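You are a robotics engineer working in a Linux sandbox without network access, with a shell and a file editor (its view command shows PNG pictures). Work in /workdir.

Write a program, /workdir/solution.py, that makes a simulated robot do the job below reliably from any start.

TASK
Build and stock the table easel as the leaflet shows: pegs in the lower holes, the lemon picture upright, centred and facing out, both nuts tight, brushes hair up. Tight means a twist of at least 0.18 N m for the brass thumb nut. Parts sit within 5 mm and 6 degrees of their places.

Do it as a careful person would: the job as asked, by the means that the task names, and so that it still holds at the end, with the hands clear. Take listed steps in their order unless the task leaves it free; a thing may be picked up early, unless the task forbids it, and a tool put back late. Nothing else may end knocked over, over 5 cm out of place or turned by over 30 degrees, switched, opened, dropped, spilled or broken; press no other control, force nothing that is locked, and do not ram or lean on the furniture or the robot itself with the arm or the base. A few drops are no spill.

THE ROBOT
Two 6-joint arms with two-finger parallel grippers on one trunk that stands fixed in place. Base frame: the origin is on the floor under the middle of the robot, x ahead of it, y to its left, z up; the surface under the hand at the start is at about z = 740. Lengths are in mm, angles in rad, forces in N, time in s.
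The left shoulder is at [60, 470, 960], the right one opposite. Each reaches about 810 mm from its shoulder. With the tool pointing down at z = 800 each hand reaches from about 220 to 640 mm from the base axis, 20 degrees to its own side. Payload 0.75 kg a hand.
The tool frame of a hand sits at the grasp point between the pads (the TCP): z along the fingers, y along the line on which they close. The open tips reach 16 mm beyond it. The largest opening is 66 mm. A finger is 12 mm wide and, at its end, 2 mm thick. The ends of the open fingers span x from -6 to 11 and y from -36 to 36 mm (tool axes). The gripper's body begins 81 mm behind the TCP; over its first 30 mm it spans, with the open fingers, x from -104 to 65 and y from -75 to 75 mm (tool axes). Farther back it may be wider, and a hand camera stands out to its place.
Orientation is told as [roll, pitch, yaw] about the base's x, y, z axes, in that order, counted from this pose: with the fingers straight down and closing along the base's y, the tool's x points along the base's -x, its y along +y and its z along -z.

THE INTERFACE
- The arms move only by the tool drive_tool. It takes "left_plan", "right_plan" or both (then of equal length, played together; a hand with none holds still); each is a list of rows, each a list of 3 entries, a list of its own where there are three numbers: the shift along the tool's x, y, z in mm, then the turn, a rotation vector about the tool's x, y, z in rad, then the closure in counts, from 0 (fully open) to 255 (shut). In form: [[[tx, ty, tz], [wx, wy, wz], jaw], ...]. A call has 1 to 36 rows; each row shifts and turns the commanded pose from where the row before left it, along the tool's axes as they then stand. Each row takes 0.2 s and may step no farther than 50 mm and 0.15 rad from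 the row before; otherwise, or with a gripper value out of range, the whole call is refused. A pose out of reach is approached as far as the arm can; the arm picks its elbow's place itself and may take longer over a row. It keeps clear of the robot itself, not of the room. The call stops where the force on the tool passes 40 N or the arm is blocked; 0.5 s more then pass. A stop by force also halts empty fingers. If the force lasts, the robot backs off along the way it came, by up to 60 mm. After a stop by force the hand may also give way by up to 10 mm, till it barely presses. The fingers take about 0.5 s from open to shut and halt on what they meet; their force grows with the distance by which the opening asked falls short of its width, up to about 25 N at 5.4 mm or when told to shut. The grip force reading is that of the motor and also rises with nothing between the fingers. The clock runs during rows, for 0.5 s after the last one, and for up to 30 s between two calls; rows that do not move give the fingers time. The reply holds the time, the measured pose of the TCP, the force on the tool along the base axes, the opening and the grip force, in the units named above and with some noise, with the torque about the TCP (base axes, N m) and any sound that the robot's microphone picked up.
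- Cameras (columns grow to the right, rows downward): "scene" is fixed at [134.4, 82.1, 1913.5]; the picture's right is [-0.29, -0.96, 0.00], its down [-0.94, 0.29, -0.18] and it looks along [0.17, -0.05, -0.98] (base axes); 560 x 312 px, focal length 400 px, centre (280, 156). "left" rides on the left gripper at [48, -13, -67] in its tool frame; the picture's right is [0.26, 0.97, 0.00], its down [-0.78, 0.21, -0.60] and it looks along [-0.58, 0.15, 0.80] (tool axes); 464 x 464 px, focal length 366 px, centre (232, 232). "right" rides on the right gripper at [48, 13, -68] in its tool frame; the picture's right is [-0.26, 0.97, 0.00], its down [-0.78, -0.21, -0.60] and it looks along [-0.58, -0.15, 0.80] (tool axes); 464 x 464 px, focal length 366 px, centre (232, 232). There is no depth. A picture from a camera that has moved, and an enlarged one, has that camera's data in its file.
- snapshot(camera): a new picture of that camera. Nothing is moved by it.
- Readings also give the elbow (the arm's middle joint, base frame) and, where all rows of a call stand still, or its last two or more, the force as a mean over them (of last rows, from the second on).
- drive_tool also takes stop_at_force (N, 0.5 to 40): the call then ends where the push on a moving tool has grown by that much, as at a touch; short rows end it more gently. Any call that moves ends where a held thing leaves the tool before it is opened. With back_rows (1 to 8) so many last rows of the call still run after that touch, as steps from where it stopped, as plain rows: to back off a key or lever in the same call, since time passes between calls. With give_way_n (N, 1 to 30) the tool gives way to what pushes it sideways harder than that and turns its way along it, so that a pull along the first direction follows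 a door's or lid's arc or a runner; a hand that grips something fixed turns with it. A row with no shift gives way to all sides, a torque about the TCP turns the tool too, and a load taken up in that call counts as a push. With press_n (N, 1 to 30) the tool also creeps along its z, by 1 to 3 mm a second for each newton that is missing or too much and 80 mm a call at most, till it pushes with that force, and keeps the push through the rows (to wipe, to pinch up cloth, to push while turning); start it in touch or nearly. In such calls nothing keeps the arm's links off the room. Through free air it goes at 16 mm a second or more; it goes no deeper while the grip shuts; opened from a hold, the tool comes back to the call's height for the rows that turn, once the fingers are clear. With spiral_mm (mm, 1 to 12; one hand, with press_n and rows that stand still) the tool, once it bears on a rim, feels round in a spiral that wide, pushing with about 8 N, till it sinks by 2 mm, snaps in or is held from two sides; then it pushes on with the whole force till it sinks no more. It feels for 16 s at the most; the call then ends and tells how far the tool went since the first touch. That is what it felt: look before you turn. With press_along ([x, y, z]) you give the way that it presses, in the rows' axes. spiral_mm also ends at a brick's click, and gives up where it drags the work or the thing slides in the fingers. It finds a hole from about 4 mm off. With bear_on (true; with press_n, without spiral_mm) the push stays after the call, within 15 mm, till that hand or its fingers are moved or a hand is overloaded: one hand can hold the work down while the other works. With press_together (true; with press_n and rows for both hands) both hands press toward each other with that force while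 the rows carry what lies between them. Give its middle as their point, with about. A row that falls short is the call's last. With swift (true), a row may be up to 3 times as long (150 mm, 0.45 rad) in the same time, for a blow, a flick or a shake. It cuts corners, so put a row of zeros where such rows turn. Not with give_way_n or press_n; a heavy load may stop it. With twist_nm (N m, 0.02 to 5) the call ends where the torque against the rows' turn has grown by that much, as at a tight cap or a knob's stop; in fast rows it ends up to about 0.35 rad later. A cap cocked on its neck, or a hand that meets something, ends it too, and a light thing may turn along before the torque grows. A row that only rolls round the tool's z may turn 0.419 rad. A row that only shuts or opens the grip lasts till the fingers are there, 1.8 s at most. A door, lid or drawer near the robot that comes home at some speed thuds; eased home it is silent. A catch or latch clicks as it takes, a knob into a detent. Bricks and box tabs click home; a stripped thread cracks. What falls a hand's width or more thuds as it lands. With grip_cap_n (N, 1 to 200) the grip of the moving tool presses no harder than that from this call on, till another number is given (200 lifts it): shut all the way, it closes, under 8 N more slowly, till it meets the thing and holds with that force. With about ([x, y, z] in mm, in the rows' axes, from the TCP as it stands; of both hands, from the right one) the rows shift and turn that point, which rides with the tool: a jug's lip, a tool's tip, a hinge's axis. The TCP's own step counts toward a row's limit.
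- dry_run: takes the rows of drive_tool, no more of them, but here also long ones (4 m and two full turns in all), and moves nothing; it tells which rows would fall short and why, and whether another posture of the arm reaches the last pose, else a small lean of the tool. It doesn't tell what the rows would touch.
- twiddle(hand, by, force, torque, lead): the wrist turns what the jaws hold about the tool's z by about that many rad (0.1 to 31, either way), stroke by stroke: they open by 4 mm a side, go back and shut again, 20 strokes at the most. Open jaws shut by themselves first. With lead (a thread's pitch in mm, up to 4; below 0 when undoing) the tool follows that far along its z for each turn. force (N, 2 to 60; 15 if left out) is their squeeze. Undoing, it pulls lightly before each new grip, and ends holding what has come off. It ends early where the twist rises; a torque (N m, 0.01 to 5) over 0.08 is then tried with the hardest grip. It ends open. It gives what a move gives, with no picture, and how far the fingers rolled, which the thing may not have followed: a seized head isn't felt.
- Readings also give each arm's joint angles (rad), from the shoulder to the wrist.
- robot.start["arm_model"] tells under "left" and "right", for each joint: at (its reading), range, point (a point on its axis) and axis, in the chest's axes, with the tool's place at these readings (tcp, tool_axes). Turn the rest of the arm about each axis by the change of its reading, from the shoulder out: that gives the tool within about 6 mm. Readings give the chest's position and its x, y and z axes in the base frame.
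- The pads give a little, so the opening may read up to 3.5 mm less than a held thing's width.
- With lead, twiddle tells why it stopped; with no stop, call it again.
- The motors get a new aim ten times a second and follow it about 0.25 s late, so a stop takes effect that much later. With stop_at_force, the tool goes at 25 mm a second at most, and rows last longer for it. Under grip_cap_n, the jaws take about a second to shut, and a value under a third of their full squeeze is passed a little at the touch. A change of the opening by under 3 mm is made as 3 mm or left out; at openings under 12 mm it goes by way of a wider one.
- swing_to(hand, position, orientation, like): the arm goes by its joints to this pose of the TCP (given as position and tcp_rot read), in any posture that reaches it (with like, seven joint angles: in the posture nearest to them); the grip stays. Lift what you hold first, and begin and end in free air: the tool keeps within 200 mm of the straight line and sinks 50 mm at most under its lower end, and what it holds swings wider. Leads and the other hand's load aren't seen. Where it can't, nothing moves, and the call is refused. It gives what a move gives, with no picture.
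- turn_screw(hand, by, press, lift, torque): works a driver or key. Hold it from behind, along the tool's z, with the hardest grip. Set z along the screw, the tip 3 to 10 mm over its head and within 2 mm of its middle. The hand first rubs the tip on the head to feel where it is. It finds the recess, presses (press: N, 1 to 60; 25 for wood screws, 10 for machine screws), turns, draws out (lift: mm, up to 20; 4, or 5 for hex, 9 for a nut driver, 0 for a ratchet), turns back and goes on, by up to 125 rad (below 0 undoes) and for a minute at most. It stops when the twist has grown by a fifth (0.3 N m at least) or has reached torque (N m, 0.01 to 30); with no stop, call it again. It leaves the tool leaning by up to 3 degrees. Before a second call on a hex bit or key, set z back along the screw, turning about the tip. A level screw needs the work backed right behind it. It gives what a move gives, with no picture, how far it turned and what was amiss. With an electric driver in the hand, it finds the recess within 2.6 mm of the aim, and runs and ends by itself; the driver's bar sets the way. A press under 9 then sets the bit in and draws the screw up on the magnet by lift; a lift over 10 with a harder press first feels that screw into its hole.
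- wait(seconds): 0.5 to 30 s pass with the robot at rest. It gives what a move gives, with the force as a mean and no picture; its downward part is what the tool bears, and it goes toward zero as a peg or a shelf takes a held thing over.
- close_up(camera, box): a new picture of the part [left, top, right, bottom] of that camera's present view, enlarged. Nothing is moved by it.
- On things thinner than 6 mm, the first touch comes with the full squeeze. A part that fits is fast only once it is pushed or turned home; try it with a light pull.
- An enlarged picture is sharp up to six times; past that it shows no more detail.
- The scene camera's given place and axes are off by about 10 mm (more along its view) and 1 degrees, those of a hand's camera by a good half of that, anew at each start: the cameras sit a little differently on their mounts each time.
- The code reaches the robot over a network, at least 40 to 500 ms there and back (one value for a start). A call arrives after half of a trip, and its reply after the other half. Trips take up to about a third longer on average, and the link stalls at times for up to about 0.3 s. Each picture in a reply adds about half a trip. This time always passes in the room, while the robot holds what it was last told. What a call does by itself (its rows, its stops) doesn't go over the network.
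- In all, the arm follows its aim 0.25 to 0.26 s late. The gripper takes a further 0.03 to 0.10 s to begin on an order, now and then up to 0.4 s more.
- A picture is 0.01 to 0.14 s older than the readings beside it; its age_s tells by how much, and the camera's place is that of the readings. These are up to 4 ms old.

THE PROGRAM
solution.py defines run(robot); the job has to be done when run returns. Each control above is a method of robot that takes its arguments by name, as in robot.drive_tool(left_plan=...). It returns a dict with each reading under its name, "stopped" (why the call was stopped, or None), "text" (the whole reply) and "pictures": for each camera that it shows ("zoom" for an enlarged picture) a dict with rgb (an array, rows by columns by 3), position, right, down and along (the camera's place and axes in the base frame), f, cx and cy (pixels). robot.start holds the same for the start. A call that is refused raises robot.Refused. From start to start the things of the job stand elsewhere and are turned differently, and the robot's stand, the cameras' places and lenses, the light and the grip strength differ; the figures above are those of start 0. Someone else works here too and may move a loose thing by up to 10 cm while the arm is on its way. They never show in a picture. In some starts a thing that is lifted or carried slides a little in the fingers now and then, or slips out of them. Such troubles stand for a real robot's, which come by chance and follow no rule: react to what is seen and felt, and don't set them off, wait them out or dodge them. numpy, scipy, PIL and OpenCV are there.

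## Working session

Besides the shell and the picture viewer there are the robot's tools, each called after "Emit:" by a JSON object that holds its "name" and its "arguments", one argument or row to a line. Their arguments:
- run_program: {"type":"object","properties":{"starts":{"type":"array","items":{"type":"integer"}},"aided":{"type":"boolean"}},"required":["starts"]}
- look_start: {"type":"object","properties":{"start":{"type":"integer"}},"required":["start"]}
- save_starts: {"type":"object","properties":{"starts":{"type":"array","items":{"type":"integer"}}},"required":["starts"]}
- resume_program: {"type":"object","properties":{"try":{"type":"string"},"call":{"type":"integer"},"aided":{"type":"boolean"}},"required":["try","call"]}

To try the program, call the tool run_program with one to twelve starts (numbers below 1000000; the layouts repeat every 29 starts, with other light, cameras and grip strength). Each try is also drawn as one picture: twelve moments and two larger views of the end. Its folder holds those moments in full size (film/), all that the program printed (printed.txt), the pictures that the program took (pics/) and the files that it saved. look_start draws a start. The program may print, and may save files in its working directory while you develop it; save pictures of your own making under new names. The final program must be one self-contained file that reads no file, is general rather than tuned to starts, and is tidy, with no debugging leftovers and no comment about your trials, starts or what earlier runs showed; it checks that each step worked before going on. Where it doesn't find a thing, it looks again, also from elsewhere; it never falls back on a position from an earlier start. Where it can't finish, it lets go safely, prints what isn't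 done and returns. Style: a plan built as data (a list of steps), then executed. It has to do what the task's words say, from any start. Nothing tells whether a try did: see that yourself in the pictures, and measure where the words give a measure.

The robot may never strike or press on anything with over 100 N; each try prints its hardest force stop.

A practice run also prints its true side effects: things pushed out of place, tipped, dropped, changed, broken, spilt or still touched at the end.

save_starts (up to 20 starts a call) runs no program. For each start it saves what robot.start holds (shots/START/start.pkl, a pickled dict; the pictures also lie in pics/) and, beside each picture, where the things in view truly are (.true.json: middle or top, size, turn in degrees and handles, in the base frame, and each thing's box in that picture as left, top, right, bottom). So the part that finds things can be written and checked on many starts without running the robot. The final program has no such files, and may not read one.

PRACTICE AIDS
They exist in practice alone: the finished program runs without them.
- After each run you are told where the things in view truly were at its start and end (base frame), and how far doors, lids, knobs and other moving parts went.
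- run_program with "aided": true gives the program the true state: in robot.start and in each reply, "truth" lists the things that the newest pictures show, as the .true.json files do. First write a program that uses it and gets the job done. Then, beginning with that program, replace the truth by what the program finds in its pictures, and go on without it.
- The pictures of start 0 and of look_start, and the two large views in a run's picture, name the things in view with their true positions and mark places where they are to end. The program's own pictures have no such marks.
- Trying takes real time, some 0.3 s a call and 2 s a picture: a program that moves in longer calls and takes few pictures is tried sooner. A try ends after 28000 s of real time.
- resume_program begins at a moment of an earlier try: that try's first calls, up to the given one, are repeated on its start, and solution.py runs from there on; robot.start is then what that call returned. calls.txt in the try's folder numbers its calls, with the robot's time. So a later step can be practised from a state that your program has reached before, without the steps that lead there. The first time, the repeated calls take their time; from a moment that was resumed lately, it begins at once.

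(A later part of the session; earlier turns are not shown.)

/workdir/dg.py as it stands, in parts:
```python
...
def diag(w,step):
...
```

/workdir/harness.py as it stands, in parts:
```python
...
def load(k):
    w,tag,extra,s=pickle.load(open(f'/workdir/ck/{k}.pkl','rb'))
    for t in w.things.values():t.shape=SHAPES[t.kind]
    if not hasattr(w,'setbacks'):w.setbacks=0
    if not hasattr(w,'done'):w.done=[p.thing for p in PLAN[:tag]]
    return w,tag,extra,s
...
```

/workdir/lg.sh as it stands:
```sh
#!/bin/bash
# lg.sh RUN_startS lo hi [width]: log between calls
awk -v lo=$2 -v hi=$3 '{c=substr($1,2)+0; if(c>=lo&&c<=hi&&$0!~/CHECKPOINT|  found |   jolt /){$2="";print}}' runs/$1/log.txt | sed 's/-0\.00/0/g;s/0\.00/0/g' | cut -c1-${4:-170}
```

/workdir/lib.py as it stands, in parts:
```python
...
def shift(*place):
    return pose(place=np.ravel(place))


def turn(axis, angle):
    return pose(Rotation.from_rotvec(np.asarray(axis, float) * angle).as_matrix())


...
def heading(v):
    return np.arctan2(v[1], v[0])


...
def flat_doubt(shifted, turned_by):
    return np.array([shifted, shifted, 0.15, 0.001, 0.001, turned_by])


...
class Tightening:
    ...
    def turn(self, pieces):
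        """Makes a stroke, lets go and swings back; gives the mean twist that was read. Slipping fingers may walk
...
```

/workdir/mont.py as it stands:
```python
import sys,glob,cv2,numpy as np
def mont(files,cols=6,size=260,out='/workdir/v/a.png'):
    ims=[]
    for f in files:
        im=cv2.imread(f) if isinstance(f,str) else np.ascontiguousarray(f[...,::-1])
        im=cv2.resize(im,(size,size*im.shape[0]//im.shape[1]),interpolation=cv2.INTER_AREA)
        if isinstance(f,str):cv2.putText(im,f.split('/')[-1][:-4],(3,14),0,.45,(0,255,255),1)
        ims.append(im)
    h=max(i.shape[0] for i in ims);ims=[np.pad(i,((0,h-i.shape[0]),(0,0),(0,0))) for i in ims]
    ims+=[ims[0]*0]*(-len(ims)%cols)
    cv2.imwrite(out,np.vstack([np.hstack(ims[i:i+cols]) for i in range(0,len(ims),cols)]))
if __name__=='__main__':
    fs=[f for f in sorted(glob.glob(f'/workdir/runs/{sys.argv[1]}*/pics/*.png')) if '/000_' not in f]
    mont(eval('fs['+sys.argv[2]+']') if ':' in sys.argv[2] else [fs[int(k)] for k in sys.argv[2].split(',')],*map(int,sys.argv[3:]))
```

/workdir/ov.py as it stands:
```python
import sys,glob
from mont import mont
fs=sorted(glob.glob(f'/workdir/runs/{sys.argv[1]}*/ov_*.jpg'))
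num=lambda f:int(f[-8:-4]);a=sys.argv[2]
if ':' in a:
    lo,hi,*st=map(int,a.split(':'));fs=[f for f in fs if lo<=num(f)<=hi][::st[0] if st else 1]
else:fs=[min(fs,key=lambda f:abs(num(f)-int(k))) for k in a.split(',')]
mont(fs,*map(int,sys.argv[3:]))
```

```bash
cd /workdir; grep -E "take|hover|TROUBLE|blocked|twins|CHECKP" runs/037_start28/log.txt | cut -d' ' -f1,3- | sed 's/-0\.00/0/g' | cut -c1-150 | head -70; cat dg.py; cat mock.py
```

```text
c190 CHECKPOINT 0 t=620.5 620.5_-0.91_-0.16 rows 1507 wall 1231 cpu 194 mb 290
c190 blocked [nut 1]
c190 twins upright 1 (2.03 0.97 2.40 1.04)
c190 twins peg 1 (0.90 2.88 0.09 2.22)
c190 twins nut 1 (50.00 50.00 1.90 5.94)
c191 CHECKPOINT 0 t=651.8 651.8_-0.91_-0.16 rows 1507 wall 1377 cpu 305 mb 290
c191 take upright 1 left 2.03 lean 0 open 50.00 pad (3.69 -0.01 130.00) along (-0.98 0.00 -0.17) fitted
c195 hover True 0.88 (0.02 -0.03 0 0 0.00 0.00)
c205 CHECKPOINT 0 t=682.2 682.2_0.45_-0.89 rows 1600 wall 1410 cpu 306 mb 290
c238 CHECKPOINT 1 t=731.7 731.7_1.12_0.38 rows 1725 wall 1500 cpu 311 mb 290
c238 take upright 2 left 1.00 lean 0 open 50.00 pad (2.93 0 110.00) along (-1.00 0 0) fitted
c242 hover True 0.92 (-0.04 -0.01 -0.07 0.00 0.00 0.00)
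c245 TROUBLE the upright 2 is not where it was
c245 take upright 2 left 1.01 lean 0 open 50.00 pad (2.96 0 110.00) along (-1.00 0 0) fitted
c247 hover False 0.00 False
c247 TROUBLE the upright 2 is not where it was
c249 take upright 2 left 1.48 lean 0 open 50.00 pad (3.65 0.00 130.00) along (-0.98 0 0.17) fitted
c252 hover True 0.82 (-0.12 0.05 -0.02 0.00 0.00 0)
c260 CHECKPOINT 1 t=772.9 772.9_0.57_-0.90 rows 1836 wall 1553 cpu 314 mb 290
c287 CHECKPOINT 2 t=811.1 811.1_0.99_1.49 rows 1930 wall 1629 cpu 317 mb 290
c287 take peg 1 right 0.92 lean 0 open 42.00 pad (0.00 0.00 34.00) along (-0.47 -0.47 -0.74) fitted
c292 hover True 1.00 (0.06 -0.03 -0.03 0.00 0 0)
c302 CHECKPOINT 2 t=846.3 846.3_-0.91_0.54 rows 2038 wall 1667 cpu 318 mb 290
c341 CHECKPOINT 3 t=933.0 933.0_0.14_0.94 rows 2308 wall 1805 cpu 325 mb 290
c341 take peg 2 right 2.30 lean 0 open 42.00 pad (0 0 34.00) along (0.55 0.38 -0.74) fitted
c346 hover True 0.80 (-0.01 0.04 -0.04 0.00 0.00 0.00)
c354 CHECKPOINT 3 t=959.5 959.5_-0.92_0.46 rows 2382 wall 1828 cpu 325 mb 290
c405 TROUBLE the right arm cannot go straight there
c417 CHECKPOINT 3 t=1143.1 1143.1_-0.91_0.10 rows 3032 wall 2106 cpu 333 mb 290
c417 take peg 2 right 6.31 lean 0 open 42.00 pad (-3.54 -2.72 34.00) along (0.75 0.43 -0.50) fitted
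c422 hover True 0.86 (-0.21 0.27 0.13 0.00 0.00 0.00)
c432 CHECKPOINT 3 t=1175.4 1175.4_-0.91_0.14 rows 3120 wall 2140 cpu 335 mb 290
c481 CHECKPOINT 4 t=1302.9 1302.9_0.43_0.87 rows 3563 wall 2317 cpu 341 mb 290
c481 take ledge left 10.59 lean 0 open 66.00 pad (-10.01 0.01 9.72) along (0.00 0 -1.00) table
c486 hover True 0.81 (-0.01 -0.03 0.00 0 0 0)
c502 CHECKPOINT 4 t=1348.7 1348.7_0.03_-0.90 rows 3695 wall 2375 cpu 344 mb 290
c502 take ledge left 5.44 lean 0 open 66.00 pad (-10.00 96.00 11.19) along (0.00 -0.77 -0.64) fitted
c506 hover True 0.87 (0.78 -0.21 0.01 0 0.00 0)
c515 CHECKPOINT 4 t=1374.9 1374.9_-0.50_-0.90 rows 3770 wall 2405 cpu 345 mb 290
c575 CHECKPOINT 5 t=1472.3 1472.3_0.25_0.61 rows 4017 wall 2574 cpu 358 mb 290
c575 take canvas right 5.05 lean 0.25 open 66.00 pad (0 -75.00 114.00) along (0 0.77 -0.64) fitted
c579 hover True 0.72 (-0.09 -0.25 0.10 0 0.00 0)
c588 CHECKPOINT 5 t=1501.3 1501.3_-0.91_-0.18 rows 4091 wall 2604 cpu 359 mb 290
c611 CHECKPOINT 6 t=1539.0 1539.0_0.07_0.49 rows 4174 wall 2659 cpu 366 mb 290
c611 take clamp left 6.82 lean 0 open 66.00 pad (-8.50 0.00 13.00) along (0 0.17 -0.98) table
c616 hover True 0.97 (-0.02 0.02 -0.01 0 0.00 0)
c636 CHECKPOINT 6 t=1596.8 1596.8_0.09_-0.89 rows 4350 wall 2720 cpu 369 mb 290
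c636 take clamp left 2.73 lean 0 open 66.00 pad (-8.50 28.00 13.00) along (0.00 -0.87 -0.50) fitted
c640 hover True 0.84 (0.45 -0.49 0.13 0.00 0 0)
c647 CHECKPOINT 6 t=1616.9 1616.9_0.65_-0.89 rows 4401 wall 2741 cpu 370 mb 290
c689 CHECKPOINT 7 t=1700.6 1700.6_0.32_0.95 rows 4642 wall 2884 cpu 379 mb 290
c689 take rail left 8.23 lean 0 open 52.00 pad (-0.01 27.00 10.55) along (0.00 -0.87 -0.50) fitted
c694 hover True 0.88 (0.02 -0.06 0.02 0 0 0.00)
c701 CHECKPOINT 7 t=1729.7 1729.7_-0.30_-0.90 rows 4701 wall 2920 cpu 386 mb 290
c740 CHECKPOINT 8 t=1787.0 1787.0_0.31_0.43 rows 4833 wall 3042 cpu 395 mb 290
c740 take nut 1 right 2.52 lean 0 open 53.50 pad (0.00 0 13.00) along (0.76 -0.28 -0.59) fitted
c745 hover True 0.80 (-0.18 0.12 0.74 0 -0.02 0)
c753 CHECKPOINT 8 t=1814.7 1814.7_-0.92_0.98 rows 4910 wall 3074 cpu 397 mb 290
c782 CHECKPOINT 9 t=1879.6 1879.6_0.81_0.90 rows 5108 wall 3170 cpu 402 mb 290
c1002 CHECKPOINT 10 t=2549.9 2549.9_-0.91_0.45 rows 7421 wall 4292 cpu 408 mb 290
c1002 TROUBLE there is no way to grasp the nut 2
c1002 TROUBLE there is no way to grasp the nut 2
c1002 TROUBLE there is no way to grasp the nut 2
c1002 TROUBLE there is no way to grasp the nut 2
c1002 TROUBLE there is no way to grasp the nut 2
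c1002 TROUBLE there is no way to grasp the nut 2
c1002 TROUBLE there is no way to grasp the nut 2
c1002 TROUBLE there is no way to grasp the nut 2
c1002 TROUBLE there is no way to grasp the nut 2
from rp import *
def ang(g):return int(round(np.degrees(angle_between(g[:3,2],-Z))))
def diag(w,step):
    th=w[step.thing];tg=step.target(w);G=GRASPS[th.kind]
    print(th.name,th.middle,'up',th.T[:3,2],'->',tg.T[:3,3],[(t.name,t.middle.round().astype(int).tolist()) for t in w.things.values() if t.found and t is not th and norm(t.middle-th.middle)<130+t.shape.radius])
    def show(tag,s):
        ok={};pre={}
        for g in s.which:
            k=(ang(G.T[g]),*move(G.T[g],PAD).round().astype(int).tolist()[1:]);pre[k]=1
            c=s.station(g).cost
            if c<np.inf:ok[k]=min(ok.get(k,99),round(float(c),1))
        print(tag,s.arm.name,len(pre),'reach angles',sorted({k[0] for k in pre}),'ok',sorted(ok.items())[:16] if len(ok)<17 else sorted({k[0] for k in ok}))
    for s in pickers(w,th):show('pick',s)
    for a in w.arms:show('end',Reach(a,th,tg))
    t=time.time();c=plan_fetch(w,th,tg);print('plan',c.cost,c.arm and c.arm.name,c.target and c.target.kind,'%.1fs'%(time.time()-t))
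if __name__=='__main__':
  for a in sys.argv[1:]:
    k,n=a.split(':');diag(load(k)[0],PLAN[int(n)])
"""kinematic mock: finds planning failures and python errors offline"""
import os,sys;os.environ['NOOV']='1'
from harness import *
import harness,t_plan
C=dict(rows=0,calls=0,pics=0,width=20,acts=[])
def call(w,control,**k):
    C['calls']+=1;r={'stopped':None}
    for a in w.arms:
        if a.name+'_plan' in k:
            C['rows']+=len(k[a.name+'_plan']);q=a.q
            for _ in range(4):q=a.sent-a.lag(q)
            a.joints.moved(q);a.width=(C['width'] if 'grip_cap_n' in k else a.width if a.load or a.width==C['width'] else 0) if a.jaw==255 else WIDEST*(1-a.jaw/255)
            a.wrench=np.zeros((2,3))
    return r
def study(w,pictures,things):
    C['pics']+=len(pictures)
    if 'f' in C and isinstance(C['f'],Centring) and any(a.jaw==255 for a in w.arms):w['canvas'].local=w['canvas'].local@shift(0,-np.clip(C['f'].offset,-2,2),0)
    f=C.get('f')
    if isinstance(f,Tightening) and f.first_lifts:f.nut.local=f.nut.local@shift(0,0,max(.3,f.first_lifts[0]-LEAD*f.turned)-f.lift)
    return {t:[True]*len(pictures) for t in things if t.found}
World.picture=lambda *a:None
def scan(a):C['pics']+=1;return {t:True for t in a.world.things.values() if t.found}
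def sweep(w,wanted,around):raise Trouble('unknown')
World.call=call;World.study=study;lib.scan=scan;lib.sweep=sweep
take0=lib.take
def take(thing,carry):
    C['width']=carry.width-1;C['acts'].append(f"{carry.arm.name[0].upper()}{carry.cost:.0f}"+(f'/{carry.pick.lean}' if carry.pick.lean else '')+{'fitted':'','table':'>','aloft':'^'}[carry.target.kind]);T0=thing.T;take0(thing,carry)
    if C.get('drop') and thing.kind!='canvas' and thing.name not in C['dropped']:
        w=carry.arm.world;C['dropped'].add(thing.name);ts=[t for t in templates(thing) if t.lift==0 and np.ptp(t.corners[:,2])<(57 if thing.kind in KEPT_UPRIGHT else 30)];t=ts[RND.integers(len(ts))]
        for k in range(500):
            T=t.pose(np.r_[move(T0,thing.shape.middle)[:2]*(1-k/1000)+RND.normal(0,25+k/10,2),RND.uniform(-3.14,3.14)])
            sk=move(T,SKINS[thing.kind])[None]
            if clearance(sk,np.zeros(sk.shape[1]),w.placed([thing]),0)[0]>6:break
        carry.arm.load=None;thing.put(T,flat_doubt(1,.01));carry.arm.open(40);C['acts'].append('!%s!'%'xyzXYZ'[np.r_[-T[2,:3],T[2,:3]].argmax()]);raise Trouble('dropped')
lib.take=take
def pr(s):
    if 'dropped' not in s:C['acts'].append('{'+s.split(': ')[-1]+'}')
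lib.print=pr
for cls in (Tightening,Centring):
    def run(f,r=cls.run):
        C['f']=f;C['width']=24.5
        if isinstance(f,Tightening):C['acts'].append(f'{f.arm.name[0].upper()}{f.stroke}')
        else:f.canvas.local=f.canvas.local@shift(0,5*(-1)**N,0)
        r(f)
    cls.run=run
CK={17:'263.3_0.14_-0.92',19:'334.0_-0.87_0.92'}
def world_of(n):
    if n not in CK:return t_plan.ideal(n)
    w=load(CK[n])[0]
    class R: Refused=KeyError
    w.robot=R
    return w
def go(n,first=0,last=99,drop=0):
    global RND;RND=np.random.default_rng(n+100*drop);C.update(drop=drop,dropped=set())
    global N;N=n
    S['log']=open(f'v/mock{n}.log','w');w=world_of(n);w.robot.Refused=KeyError;out=[];t0=time.time();C.update(rows=0,calls=0,pics=0);C.pop('f',0)
    lib.note=lambda *a:None if isinstance(a[0],World) else note(*a)
    for a in w.arms:a.anchor()
    for th in w.things.values():
        if not th.found:th.put(free_places(w,th,4,(-400,400))[0],flat_doubt(.5,.01));out.append('?'+th.name)
    def attempt(name,fn):
        C['acts']=[];t1=time.time();r0=C['rows'];ok=True
        try:fn()
        except Trouble as e:C['acts'].append(f'FAIL({e})');ok=False
        out.append(name+' '+''.join(C['acts'])+(' %ds'%(time.time()-t1) if time.time()-t1>15 else ''));return ok
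    if not first:attempt('room',lambda:make_room(w))
    for k,step in enumerate(PLAN[:last]):
        note('STEP',step.thing)
        if k<first or not attempt(step.thing[:3],lambda:carry_out(w,step)):
            for a in w.arms:a.load=None;a.joints.moved(Arm.PARKED);a.anchor()
            th=w[step.thing];w.relocate(th,step.home(w));th.put(th.T,doubt(1,.01),w['base']);w.done.append(step.thing)
    C.pop('f',0);attempt('end',lambda:(inspect(w),let_go(w)))
    print(n,w['base'].T[:2,3],*out,'cpu',round(time.time()-t0),'rows',C['rows'],C['calls'],C['pics'],sep='|',flush=True);return w
if __name__=='__main__':
    for a in sys.argv[1:]:go(*map(int,a.split(':')))
```

```bash
cd /workdir; export OMP_NUM_THREADS=1; cat src/a_geometry.py | sed -n 60,170p; python3 dg.py 2549.9_-0.91_0.45:10; grep CHECKP runs/037_start22/log.txt | tail -3;  ./lg.sh 037_start22 255 320 | grep -vE "watch|push|views|align" | head -40
```

```text
def inv(T):
    return pose(T[:3, :3].T, -T[:3, :3].T @ T[:3, 3])


def move(T, points):
    return np.asarray(points, float) @ T[:3, :3].T + T[:3, 3]


def nudge(T, step):
    """T after a shift and a turn along its own axes."""
    return T @ pose(Rotation.from_rotvec(step[3:]).as_matrix(), step[:3])


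def gap(A, B):
    """The step that nudges A onto B."""
    D = inv(A) @ B
    return np.r_[D[:3, 3], Rotation.from_matrix(D[:3, :3]).as_rotvec()]


def between(A, B, spacing=8.0):
    """Poses on the straight way from A to B, both included."""
    step = gap(A, B)
    count = int(max(norm(step[:3]), 150 * norm(step[3:])) / spacing) + 2
    return np.array([nudge(A, step * s) for s in np.linspace(0, 1, count)])


def adjoint(T):
    R = T[:3, :3]
    return np.block([[R, np.cross(T[:3, 3], R.T).T], [np.zeros((3, 3)), R]])


def angle_between(a, b):
    return np.arctan2(norm(np.cross(a, b)), np.sum(a * b, -1))


def swing(a, b):
    """The least turn that takes direction a to direction b."""
    axis = np.cross(a, b)
    if norm(axis) < 1e-9:
        axis = np.cross(a, X if abs(unit(a)[0]) < 0.9 else Y)
    return turn(unit(axis), angle_between(a, b))


def heading(v):
    return np.arctan2(v[1], v[0])


# ---------------------------------------------------------------- kinematics

SIDES = {'left': 1.0, 'right': -1.0}
UPPER_ARM, FOREARM, HAND = np.array([59.55, 0.0, 300.0]), 300.0, 199.8
JOINT_LOW = np.array([-1.5, -1.3, 0.42, -2.95, 0.22, -2.95])
JOINT_HIGH = np.array([1.9, 1.21, 2.85, 2.95, 1.85, 2.95])


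def shoulder(side):
    return np.array([60.0, 470.0 * side, 960.0])


def hinge(axis, angle):
    """Stacked turns about the y (1) or z (2) axis."""
    i, j = (axis + 1) % 3, (axis + 2) % 3
    T = np.broadcast_to(np.eye(4), np.shape(angle) + (4, 4)).copy()
    T[..., i, i] = T[..., j, j] = np.cos(angle)
    T[..., j, i] = np.sin(angle)
    T[..., i, j] = -T[..., j, i]
    return T


def chain(side, q):
    """The frames of the six joints and of the tool, for one posture or a stack of them."""
    frames = [shift(shoulder(side)) @ hinge(2, -side * q[..., 0])]
    frames.append(frames[-1] @ hinge(1, q[..., 1]))
    frames.append(frames[-1] @ shift(UPPER_ARM) @ hinge(1, q[..., 2]))
    frames.append(frames[-1] @ shift(0, 0, FOREARM) @ hinge(2, -side * q[..., 3]))
    frames.append(frames[-1] @ hinge(1, q[..., 4]))
    frames.append(frames[-1] @ hinge(2, -side * q[..., 5]))
    return frames + [frames[-1] @ shift(0, 0, HAND)]


def forward(side, q):
    return chain(side, q)[-1]


def screws(side, q):
    """The tool's twist in the base frame for each joint's turn."""
    frames = chain(side, q)[:6]
    axes = np.array([F[:3, 1] if j in (1, 2, 4) else -side * F[:3, 2] for j, F in enumerate(frames)])
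    return np.c_[np.cross([F[:3, 3] for F in frames], axes), axes].T


def inverse(side, T):
    """Joint angles for a tool pose or a stack of them; NaN where it is out of reach."""
    wrist = T[..., :3, 3] - HAND * T[..., :3, 2] - shoulder(side)
    waist = np.arctan2(wrist[..., 1], wrist[..., 0])
    length, crook = norm(UPPER_ARM), np.arctan2(UPPER_ARM[0], UPPER_ARM[2])
    cosine = (norm(wrist) ** 2 - length ** 2 - FOREARM ** 2) / (2 * length * FOREARM)
    bend = np.arccos(np.where(np.abs(cosine) < 1, cosine, np.nan))
    lift = np.arctan2(norm(wrist[..., :2]), wrist[..., 2])
    lift = lift - np.arctan2(FOREARM * np.sin(bend), length + FOREARM * cosine)
    M = hinge(1, -lift - bend) @ hinge(2, -waist) @ T
    return np.stack([-side * waist, lift - crook, bend + crook, -side * np.arctan2(M[..., 1, 2], M[..., 0, 2]),
                     np.arccos(np.clip(M[..., 2, 2], -1, 1)), -side * np.arctan2(M[..., 2, 1], -M[..., 2, 0])], -1)


def slack(q):
    """How far a posture is from the nearest bound of the joints; below 0 when beyond it."""
    return np.nan_to_num(np.minimum(q - JOINT_LOW, JOINT_HIGH - q).min(-1), nan=-1.0)
nut 2 [ 643.67 -102.76  747.23] up [-0.08  0.01  1.  ] -> [ 564.18  116.13 1004.48] [('base', [518, -4, 768]), ('canvas', [532, 46, 900]), ('ledge', [525, 45, 832]), ('upright 1', [545, -20, 888])]
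pick left 0 reach angles [] ok []
pick right 9 reach angles [30, 36, 42, 48, 54, 60, 66, 72, 78] ok []
end left 14 reach angles [36, 42, 48, 54, 60, 66, 72, 78, 84, 90, 108, 120, 132, 144] ok [((54, 0, 13), 4.3), ((60, 0, 13), 3.6), ((66, 0, 13), 3.0), ((72, 0, 13), 2.7), ((78, 0, 13), 5.2)]
end right 0 reach angles [] ok []
plan inf None None 0.1s
c244 p103 CHECKPOINT 3 t=552.8 552.8_0.96_-0.93 rows 1515 wall 1202 cpu 118 mb 286
c272 p117 CHECKPOINT 4 t=608.0 608.0_0.65_1.02 rows 1693 wall 1291 cpu 123 mb 286
c295 p122 CHECKPOINT 4 t=659.5 659.5_0.42_-0.92 rows 1857 wall 1357 cpu 127 mb 286
c271  astray peg 2 (0.05 0.34 -0.54) 1.99
c271  truth [] [] []
c272  STEP ledge Fitting
c272  take ledge left 11.66 lean 0 open 66.00 pad (-10 0.01 9.78) along (0 0 -1.00) table
c277  hover True 0.76 (0.01 -0.09 0 0 0 0)
c279  near True 0.77 (0.04 -0.11 0.01 0 0 0)
c281  at (0.36 -0.41 -1.16 0 0 0)
c282  shut 51.20 52.00 (0.62 -0.43 -1.16 0 0 0)
c284  held True 0.76 51.20 (0.21 0.03 -1.30 0.35 -0.13 -0.16)
c291  down (1.59 0.34 0.73 0 0 -0.01)
c294  left True 0.74 (-0.58 0.14 0.01 0 0 -0.01)
c295  take ledge left 6.50 lean 0 open 66.00 pad (-10 96.00 11.18) along (0 -0.77 -0.64) fitted
c299  hover True 0.89 (0.27 -0.24 0.08 0 0 0)
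c301  near True 0.92 (0.31 -0.34 0.09 0 0 0)
c304  at (-0.54 0.88 -0.20 0 0 0)
c305  shut 51.40 52.00 (-0.09 0.78 0.34 0 0 0)
c306  STOP stopped in row 8 (left hand): the held thing left the tool; the commanded pose is now the measured one
c307  TROUBLE the left arm was stopped in row 8 (left hand): the held thing left the tool; the commanded pose is now the measured one
c311  TROUBLE there is no way to grasp the ledge
c311  TROUBLE there is no way to grasp the ledge
c311  TROUBLE there is no way to grasp the ledge
c311  TROUBLE there is no way to grasp the ledge
c311  TROUBLE there is no way to grasp the ledge
c311  TROUBLE there is no way to grasp the ledge
c311  TROUBLE there is no way to grasp the ledge
c311  TROUBLE there is no way to grasp the ledge
c311  GAVE UP the ledge could not be put in its place
c312  END wall 1567 cpu 260
```

```bash
cd /workdir; export OMP_NUM_THREADS=1; cat rp.py; grep -E "^c3(0[5-9]|1)" runs/037_start22/log.txt | grep -v TROUBLE | cut -c1-170; cat > t_d.py <<'E'
from dg import *
w=load('659.5_0.42_-0.92')[0]
l=w['ledge'];print(l.middle,np.degrees(heading(l.T[:3,0])),w['base'].T[:3,3])
diag(w,PLAN[4])
l.put(shift(374,331,740+10.25)@turn(Z,np.radians(-14))@shift(-l.shape.middle),flat_doubt(1,.01))
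diag(w,PLAN[4])
E
python3 t_d.py; python3 ov.py 037_start22 301,309,311 3 460
```

```text
import os,sys;os.environ['NOOV']='1'
from harness import *
import harness
S['log']=sys.stdout
def setup(run,call):
    key,rec=pickle.load(open(glob.glob(f'runs/{run}*/rec{call}.pkl')[0],'rb'))
    return load(key)[0],rec
def feed(w,e):
    for a,q,wd in zip(w.arms,e['q'],e['width']):
        if np.abs(q-a.joints.reading).max()>1e-4:a.joints.moved(q)
        a.width=wd
    S['truth']=e['truth'];S['calls']=e['call']
    return [Picture([a.camera for a in w.arms if a.name==p[0]][0],p[1] if p[1].ndim==3 else cv2.imdecode(p[1],1),*p[2:]) for p in e['pics']]
def draw(w,picture,things,around,size=440,pad=30,dots=True):
    px=picture.pixels(move(inv(picture.camera.T)@around.T,around.shape.points));c=(px.min(0)+px.max(0))/2;h=min(np.ptp(px,axis=0).max()/2+pad,190)
    k=size/2/h;M=np.array([[k,0,size/2-k*c[0]],[0,k,size/2-k*c[1]]])
    im=cv2.warpAffine((255*(picture.rgb[...,::-1]/255)**.65).astype(np.uint8),M,(size,size),flags=cv2.INTER_CUBIC)
    for t in things if dots else ():
        line=outline(picture,picture.camera.T,t.shape,t.T,w.backdrop([t]))
        if line is None:continue
        e,cl=find_edges(picture,line,3)
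        for p,ee,cc in zip(line.pixels[::2],e[::2],cl[::2]):
            cv2.circle(im,tuple(np.rint((M@np.r_[p,1])*8).astype(int)),9,(0,255,0) if cc>.3 and abs(ee)<2*line.grain else (255,0,0) if cc>.3 else (0,0,255),-1,cv2.LINE_AA,3)
    cv2.putText(im,str(S['calls']),(4,16),0,.5,(0,255,255));return im
def sheet(ims,cols):
    ims=ims+[ims[0]*0]*(-len(ims)%cols)
    cv2.imwrite('v/a.png',np.vstack([np.hstack(ims[i:i+cols]) for i in range(0,len(ims),cols)]))
c305 p124 shut 51.40 52.00 (-0.09 0.78 0.34 0.00 0.00 0.00)
c306 p124 STOP stopped in row 8 (left hand): the held thing left the tool; the commanded pose is now the measured one
c311 p125     jolt rail [0.59 0.76]
c311 p125   found ledge (370.86 332.81 746.25)
c311 p125 GAVE UP the ledge could not be put in its place
c312 p125 END wall 1567 cpu 260
[372.66 327.2  750.24] -12.735841268299083 [512.76 202.7  739.77]
ledge [372.66 327.2  750.24] up [-0. -0.  1.] -> [527.67 252.73 820.78] [('base', [513, 203, 769]), ('upright 1', [541, 183, 888]), ('upright 2', [540, 323, 888])]
pick left 104 reach angles [0, 10, 20, 30, 40, 50, 60, 70] ok [0, 10, 20, 30, 40, 50, 60]
pick right 0 reach angles [] ok []
end left 98 reach angles [30, 40, 50, 60, 70, 80, 90, 100] ok [30, 40, 50, 60, 70, 80, 90]
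end right 0 reach angles [] ok []
plan 6.497910935598194 left fitted 2.3s
ledge [374.   331.   750.25] up [0. 0. 1.] -> [527.67 252.73 820.78] [('base', [513, 203, 769]), ('upright 2', [540, 323, 888])]
pick left 104 reach angles [0, 10, 20, 30, 40, 50, 60, 70] ok [0, 10, 20, 30, 40, 50, 60]
pick right 0 reach angles [] ok []
end left 98 reach angles [30, 40, 50, 60, 70, 80, 90, 100] ok [30, 40, 50, 60, 70, 80, 90]
end right 0 reach angles [] ok []
plan 6.699713319784012 left fitted 1.8s
```

View /workdir/v/a.png

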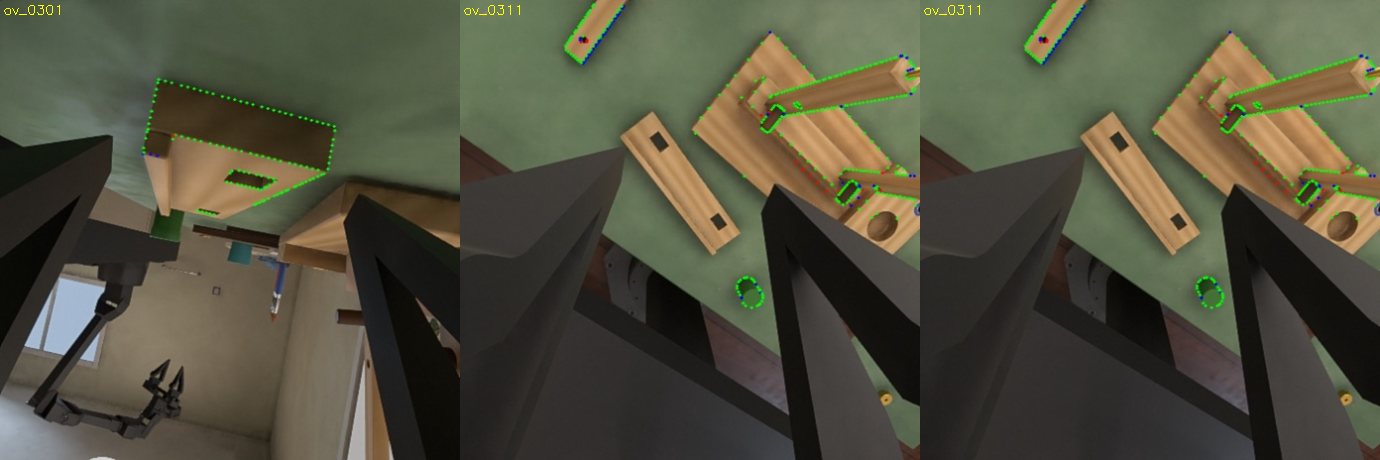

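```bash
cd /workdir; awk '/STEP clamp/,0' runs/037_start26/log.txt | grep -vE "  found|jolt|views" | cut -d' ' -f1,3- | sed 's/-0\.00/0/g;s/0\.00/0/g' | cut -c1-150 | head -64; echo; awk '/STEP clamp/,/STEP rail/' runs/037_start48/log.txt | grep -vE "  found|jolt|views" | cut -d' ' -f1,3- | sed 's/-0\.00/0/g;s/0\.00/0/g' | cut -c1-150 | head -50
```

```text
c446 STEP clamp Fitting
c446 take clamp right 9.92 lean 0 open 66.00 pad (-8.50 0 13.00) along (0 -0.34 -0.94) aloft
c451 hover True 0.87 (-0.06 0.02 0 0 0 0)
c453 near True 0.94 (-0.11 0.02 0 0 0 0)
c455 at (-0.71 0.05 0.61 0 0 0)
c456 shut 48.40 49.00 (-0.56 -0.81 0.61 0 0 0)
c458 held True 0.88 48.40 (-0.87 0.09 1.02 0.14 -0.07 0.08)
c460 held True 0.90 48.20 (0.74 -0.01 7.72 -0.51 0.25 -0.18)
c461 CHECKPOINT 6 t=885.0 885.0_-0.92_0.90 rows 2573 wall 1781 cpu 158 mb 286
c461 take clamp left 3.67 lean 0 open 66.00 pad (-8.50 28.00 13.00) along (0 -0.98 -0.17) fitted
c465 hover True 0.97 (0.27 0.15 0.91 0 0 0)
c467 near True 0.90 (0.29 0.33 1.02 0 0 0)
c470 at (-0.19 -1.34 0.39 0 0 0.01)
c471 shut 48.40 49.00 (-0.28 0.26 -0.14 0 0 0)
c474 held True 0.95 48.40 (0.03 -0.17 -0.18 -0.12 -0.19 0.13)
c475 CHECKPOINT 6 t=910.7 910.7_1.10_0.93 rows 2652 wall 1813 cpu 159 mb 286
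c486 watch lift 71.0 miss 3.04 (2.76 -0.13 -0.16 0.01 0.56 0.28) [0.91 0.63 0.67 0.40] ++++
c487   align 1 33.05 0.48
c490 watch lift 32.4 miss 0.45 (-0.20 0.30 -0.16 0 0.25 -0.08) [0.93 0.66 0.86 0.40] +++
c491 push 23.80 21.61 (2.91 -3.21 -1.21 1.70 -0.96 9.37)
c494 watch lift 22.4 miss 0.76 (0.18 0.65 -0.16 -0.10 -0.11 -0.08) [0.86 0.55 0.78 0.40] +++
c495 push 8.37 7.97 (-1.44 0.78 -2.30 1.04 -0.19 8.31)
c499 watch lift 8.2 miss 1.14 (0.08 0.83 -0.15 0.42 -0.42 0.27) [0.68 0.50 0.80 0.40] +++x
c500 push -2 8.55 (1.28 10.60 2.26 -15.68 -3.01 -0.40)
c504 watch lift 8.3 miss 1.52 (-0.12 0.33 -0.15 -1.08 -0.58 0.09) [0.70 0.53 0.77 0.40] ++++
c505 push 1.29 7.53 (2.10 2.81 6.34 -9.82 -6.01 -9.53)
c509 watch lift 7.6 miss 1.12 (-0.68 0.10 -0.14 -0.41 0.24 0.19) [0.68 0.54 0.76 0.40] +++x
c510 push 0.58 7.89 (0.75 6.85 0.77 -12.51 -4.79 1.41)
c514 watch lift 8.0 miss 1.49 (-0.63 0.07 -0.16 -0.73 -0.30 0.35) [0.68 0.55 0.75 0.40] ++++
c515 TROUBLE the clamp does not go in
c521 watch lift 73.6 miss 1.34 (0.50 -0.15 -0.14 -0.07 -0.21 -0.63) [0.86 0.60 0.64 0.73] ++++
c524   align 3 29.93 0.36
c527 watch lift 29.2 miss 2.02 (-1.55 -0.25 -0.12 0.02 0.26 -0.37) [0.91 0.63 0.91 0.40] +++
c528   align 1 31.46 1.12
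c529 push 23.80 23.65 (2.03 -0.55 -0.01 0.52 -0.43 0.88)
c532 watch lift 23.7 miss 0.90 (0.07 0.85 -0.11 -0.13 0.20 0.02) [0.85 0.74 0.82 0.40] +++
c533 push 9.72 12.51 (0.43 3.71 1.60 0.78 -2.89 -0.47)
c537 watch lift 12.2 miss 1.66 (-0.56 1.47 -0.09 -0.24 -0.21 0.08) [0.84 0.46 0.78 0.73] ++++
c538 push -2 7.84 (3.29 11.85 0.87 -10.96 -1.62 1.64)
c542 watch lift 7.7 miss 1.06 (-0.37 0.58 -0.08 -0.59 -1.69 0.01) [0.75 0.49 0.82 0.75] ++++
c543 push -2 6.12 (1.43 12.41 -4.73 -10.79 -1.51 -3.66)
c547 watch lift 6.7 miss 1.47 (-0.76 0.21 -0.08 -0.75 -0.31 0.24) [0.75 0.50 0.74 0.70] ++++
c548 push -0.28 6.28 (0.84 7.70 4.68 -1.97 -3.36 -7.76)
c552 watch lift 6.3 miss 1.13 (-1.09 0.09 -0.09 -0.19 -0.40 -0.02) [0.78 0.42 0.68 0.70] ++++
c553 push -0.72 6.38 (0.19 10.75 -2.33 -5.99 -6.06 3.80)
c557 watch lift 6.6 miss 2.28 (-1.60 0.19 -0.10 -0.48 -0.51 -0.49) [0.79 0.40 0.66 0.72] ++++
c558 TROUBLE the clamp does not go in
c559 TROUBLE the clamp cannot be brought there as it is held
c565 watch lift 74.3 miss 1.22 (0.49 0.76 -0.18 0.16 0.72 0.41) [0.69 0.50 0.68 0.40] ++++
c566   align 1 32.37 1.21
c569 watch lift 32.0 miss 2.94 (-2.72 -0.92 -0.15 0.10 0.42 0.07) [0.92 0.83 0.94 0.40] +++
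c570   align 1 29.00 0.94
c571 push 23.80 27.30 (-0.10 3.08 3.69 -1.80 2.70 0.17)
c572   align 1 35.22 1.06
c575 watch lift 35.3 miss 0.80 (0.67 -0.27 -0.15 0.15 -0.41 0) [0.89 0.84 0.94 0.40] +++
c576 push 23.80 26.34 (0.02 2.23 1.71 -1.92 -1.03 5.62)
c577   align 1 32.64 0.97
c582 watch lift 31.7 miss 0.84 (-0.36 0.43 -0.17 -0.24 -0.26 0.16) [0.92 0.75 0.81 1.00] ++++
c583 push 23.80 22.40 (-0.72 2.81 -5.98 4.92 2.16 -0.08)
c586 watch lift 23.6 miss 1.02 (-0.11 0.78 -0.17 0.37 -0.05 -0.06) [0.89 0.73 0.76 0.40] +++
c587 push 9.57 10.25 (-0.48 -0.63 4.17 2.46 -2.30 -1.31)
c591 watch lift 10.9 miss 0.79 (-0.39 -0.54 -0.15 0.21 -0.19 -0.01) [0.76 0.75 0.76 1.00] ++++
c592 push -2 8.02 (-0.20 8.41 5.70 -14.00 -5.18 -3.11)
c596 watch lift 7.6 miss 1.82 (-0.71 -0.89 -0.11 -0.90 -0.08 0.23) [0.66 0.76 0.82 1.00] ++x+

c438 STEP clamp Fitting
c438 take clamp right 7.44 lean 0 open 66.00 pad (-8.50 0 13.00) along (0 0.34 -0.94) table
c442 hover True 0.98 (0.01 0.03 0.02 0 0 0)
c444 near True 0.97 (0.01 0.03 0.02 0 0 0)
c445 at (0.24 0.52 -0.05 0 -0.01 0)
c446 shut 48.50 49.00 (1.24 0.17 -0.05 0 0 0)
c448 held True 1.00 48.50 (1.77 0.12 -0.68 -0.90 -0.03 -0.19)
c456 down (-0.56 -2.09 -0.97 -0.01 0 -0.01)
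c459 left True 0.94 (-0.11 1.45 0.01 0 0 0)
c460 CHECKPOINT 6 t=886.4 886.4_-0.87_0.87 rows 2565 wall 1686 cpu 159 mb 286
c460 take clamp left 3.34 lean 0 open 61.00 pad (-8.50 14.00 13.00) along (0 -0.77 -0.64) fitted
c465 hover True 0.89 (0.43 0.15 -0.06 0 0 0)
c467 near True 0.92 (0.42 0.18 -0.05 0 0 0)
c469 at (-0.10 0.76 -0.86 0 0 0.01)
c470 shut 48.20 49.00 (0.34 -0.08 -0.86 0 0 0)
c472 held True 0.98 48.20 (-1.08 0.05 0.09 0.13 -0.09 0.06)
c473 CHECKPOINT 6 t=911.0 911.0_0.75_-0.92 rows 2643 wall 1712 cpu 160 mb 286
c481 watch lift 73.1 miss 2.93 (2.68 -0.49 -0.11 0.18 -0.08 0.15) [0.69 0.83 0.67 0.40] ++++
c483   align 2 31.83 0.66
c486 watch lift 32.2 miss 1.14 (-0.65 -0.49 -0.12 0.12 -1.07 -0.28) [0.79 0.82 0.87 0.40] +++
c487 push 23.80 23.51 (0.06 1.30 -4.27 -1.03 5.14 1.64)
c490 watch lift 23.5 miss 0.97 (-0.15 -0.48 -0.10 -0.14 0.14 0.52) [0.97 0.89 0.91 0.40] +++
c491 push 9.53 9.68 (0.25 4.46 -7.31 -0.98 -1.28 -1.61)
c495 watch lift 9.4 miss 1.28 (-0.57 0.85 -0.09 -0.05 0.36 0.30) [0.76 0.85 0.94 0.40] ++++
c496 push -2 7.43 (2.66 11.04 6.18 -6.31 0.21 0.09)
c500 watch lift 7.7 miss 0.73 (0.08 0.55 -0.07 -0.30 -0.41 -0.09) [0.81 0.84 0.49 0.40] +++x
c501 push -2 7.61 (2.89 14.89 -0.83 -8.78 3.47 4.47)
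c505 watch lift 7.8 miss 0.92 (-0.52 0.55 -0.08 -0.24 -0.80 0.09) [0.77 0.80 0.57 0.40] +++x
c506 push 0.75 7.70 (0.96 10.37 0.18 -7.18 -3.19 2.79)
c510 watch lift 7.2 miss 1.08 (-0.94 -0.04 -0.08 -0.15 -0.27 0.09) [0.79 0.73 0.60 0.40] +++x
c511 push 0.20 7.18 (0.84 5.88 5.72 -10.75 -2.52 -4.69)
c515 watch lift 6.5 miss 1.17 (-1.00 -0.17 -0.07 0.19 0.12 0.12) [0.85 0.72 0.64 0.40] +++-
c516 TROUBLE the clamp does not go in
c525 watch lift 75.1 miss 0.70 (0.04 0.50 -0.10 0.06 0.07 0.34) [0.83 0.73 0.52 0.40] ++++
c527   align 2 30 0.88
c530 watch lift 30.1 miss 2.48 (-1.30 -0.66 -0.09 0.08 0.32 -0.89) [0.93 0.78 0.90 0.40] +++
c531   align 1 33.73 0.15
c532 push 23.80 23.23 (-1.73 1.50 -4.90 -1.02 4.16 -1.09)
c535 watch lift 22.9 miss 1.51 (-0.76 -0.93 -0.09 -0.02 0.46 -0.34) [0.94 0.71 1.00 0.40] +++
c536 push 8.93 10.84 (-1.07 -0.46 4.40 -1.75 6.52 0.11)
c540 watch lift 10.7 miss 2.73 (-0.80 -1.73 -0.09 -0.76 -0.50 -0.92) [0.76 0.69 0.55 0.40] +++x
c541 push -2 7.02 (-1.71 14.49 1.33 -3.51 1.44 -0.88)
c545 watch lift 7.1 miss 2.60 (-0.96 -0.99 -0.06 -0.85 -0.63 -1.01) [0.69 0.65 0.65 0.40] +++x
c546 push -2 7.60 (-0.29 5.64 13.30 -11.03 -1.52 -5.65)
c550 watch lift 7.4 miss 3.07 (-0.60 -1.86 -0.06 -1.04 -0.54 -1.22) [0.79 0.73 0.60 0.40] +++x
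c551 push 0.41 7.47 (1.31 1.55 12.43 -11.31 -6.59 -3.23)
c555 watch lift 6.8 miss 3.05 (-0.82 -1.75 -0.06 -1.02 -0.06 -1.10) [0.73 0.75 0.60 0.40] +++x
c556 push -0.17 7.74 (-3.45 10.17 4.23 -4.58 4.51 -1.24)
c560 watch lift 7.4 miss 3.03 (-0.93 -1.70 -0.06 -0.69 -0.68 -1.17) [0.66 0.74 0.57 0.40] +++x
c561 TROUBLE the clamp does not go in
```

```bash
cd /workdir; python3 ov.py 037_start26 445,511,512,513,514,554,555,556 4 400; cp v/a.png v/b.png; python3 ov.py 037_start48 436,512,513,514,515,557,629,630 4 400; python3 -c "
import cv2,numpy as np
cv2.imwrite('v/a.png',np.vstack([cv2.imread('v/b.png'),cv2.imread('v/a.png')]))"; grep astray runs/037_start26/log.txt | cut -c1-100; ./lg.sh 037_start48 600 632 | grep -v views
```

```text
c96 p42 astray upright 1 (1.12 1.08 0.01) 1.59
c162 p71 astray upright 2 (0.67 1.04 0.32) 1.60
c206 p89 astray peg 1 (-0.27 1.55 -0.40) 3.27
c257 p108 astray peg 2 (-0.19 -0.23 0.33) 3.10
c388 p177 astray ledge (-0.44 -0.76 -0.17) 1.21
c445 p203 astray canvas (0.60 -0.90 -1.86) 2.72
c600  align 1 34.92 1.16
c603  watch lift 34.8 miss 3.37 (1.21 1.65 -0.11 -0.42 -0.31 1.36) [0.12 0.80 0.43 0.40] xxx
c608  watch lift 34.8 miss 8.12 (3.59 1.90 -0.13 -0.24 -0.26 3.46) [0.08 0.74 0.61 0.40] xxxx
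c613  watch lift 39.1 miss 18.67 (4.46 0.73 -0.14 -13.24 -1.42 3.72) [0.78 0.56 0.78 0.40] ++++
c616  align 2 27.85 0.97
c617  push 23.80 19.62 (-0.71 -6.62 -1.45 -0.51 -1.99 -2.02)
c620  watch lift 18.7 miss 0.90 (-0.03 -0.53 -0.16 0.34 0.80 -0.34) [0.84 0.55 0.43 1.00] +++
c621  push 4.71 1.02 (-1.64 -8.37 2.67 0.78 -0.01 -2.41)
c625  watch lift 1.1 miss 1.18 (-0.23 -1.04 -0.02 0.32 0.50 0.14) [0.81 0.44 0.92 1.00] ++++
c631  watch lift 0.0 miss 1.09 (0.04 -1.05 0 0.04 0.95 0.20) [0.84 0.44 0.73 1.00] ++++
c631  astray clamp (-0.45 -0.73 -0.14) 0.99
c631  truth [] [] []
c632  STEP rail Fitting
c632  take rail left 3.20 lean 0 open 52.00 pad (-0.01 -27.01 11.19) along (0 0.64 -0.77) fitted
```

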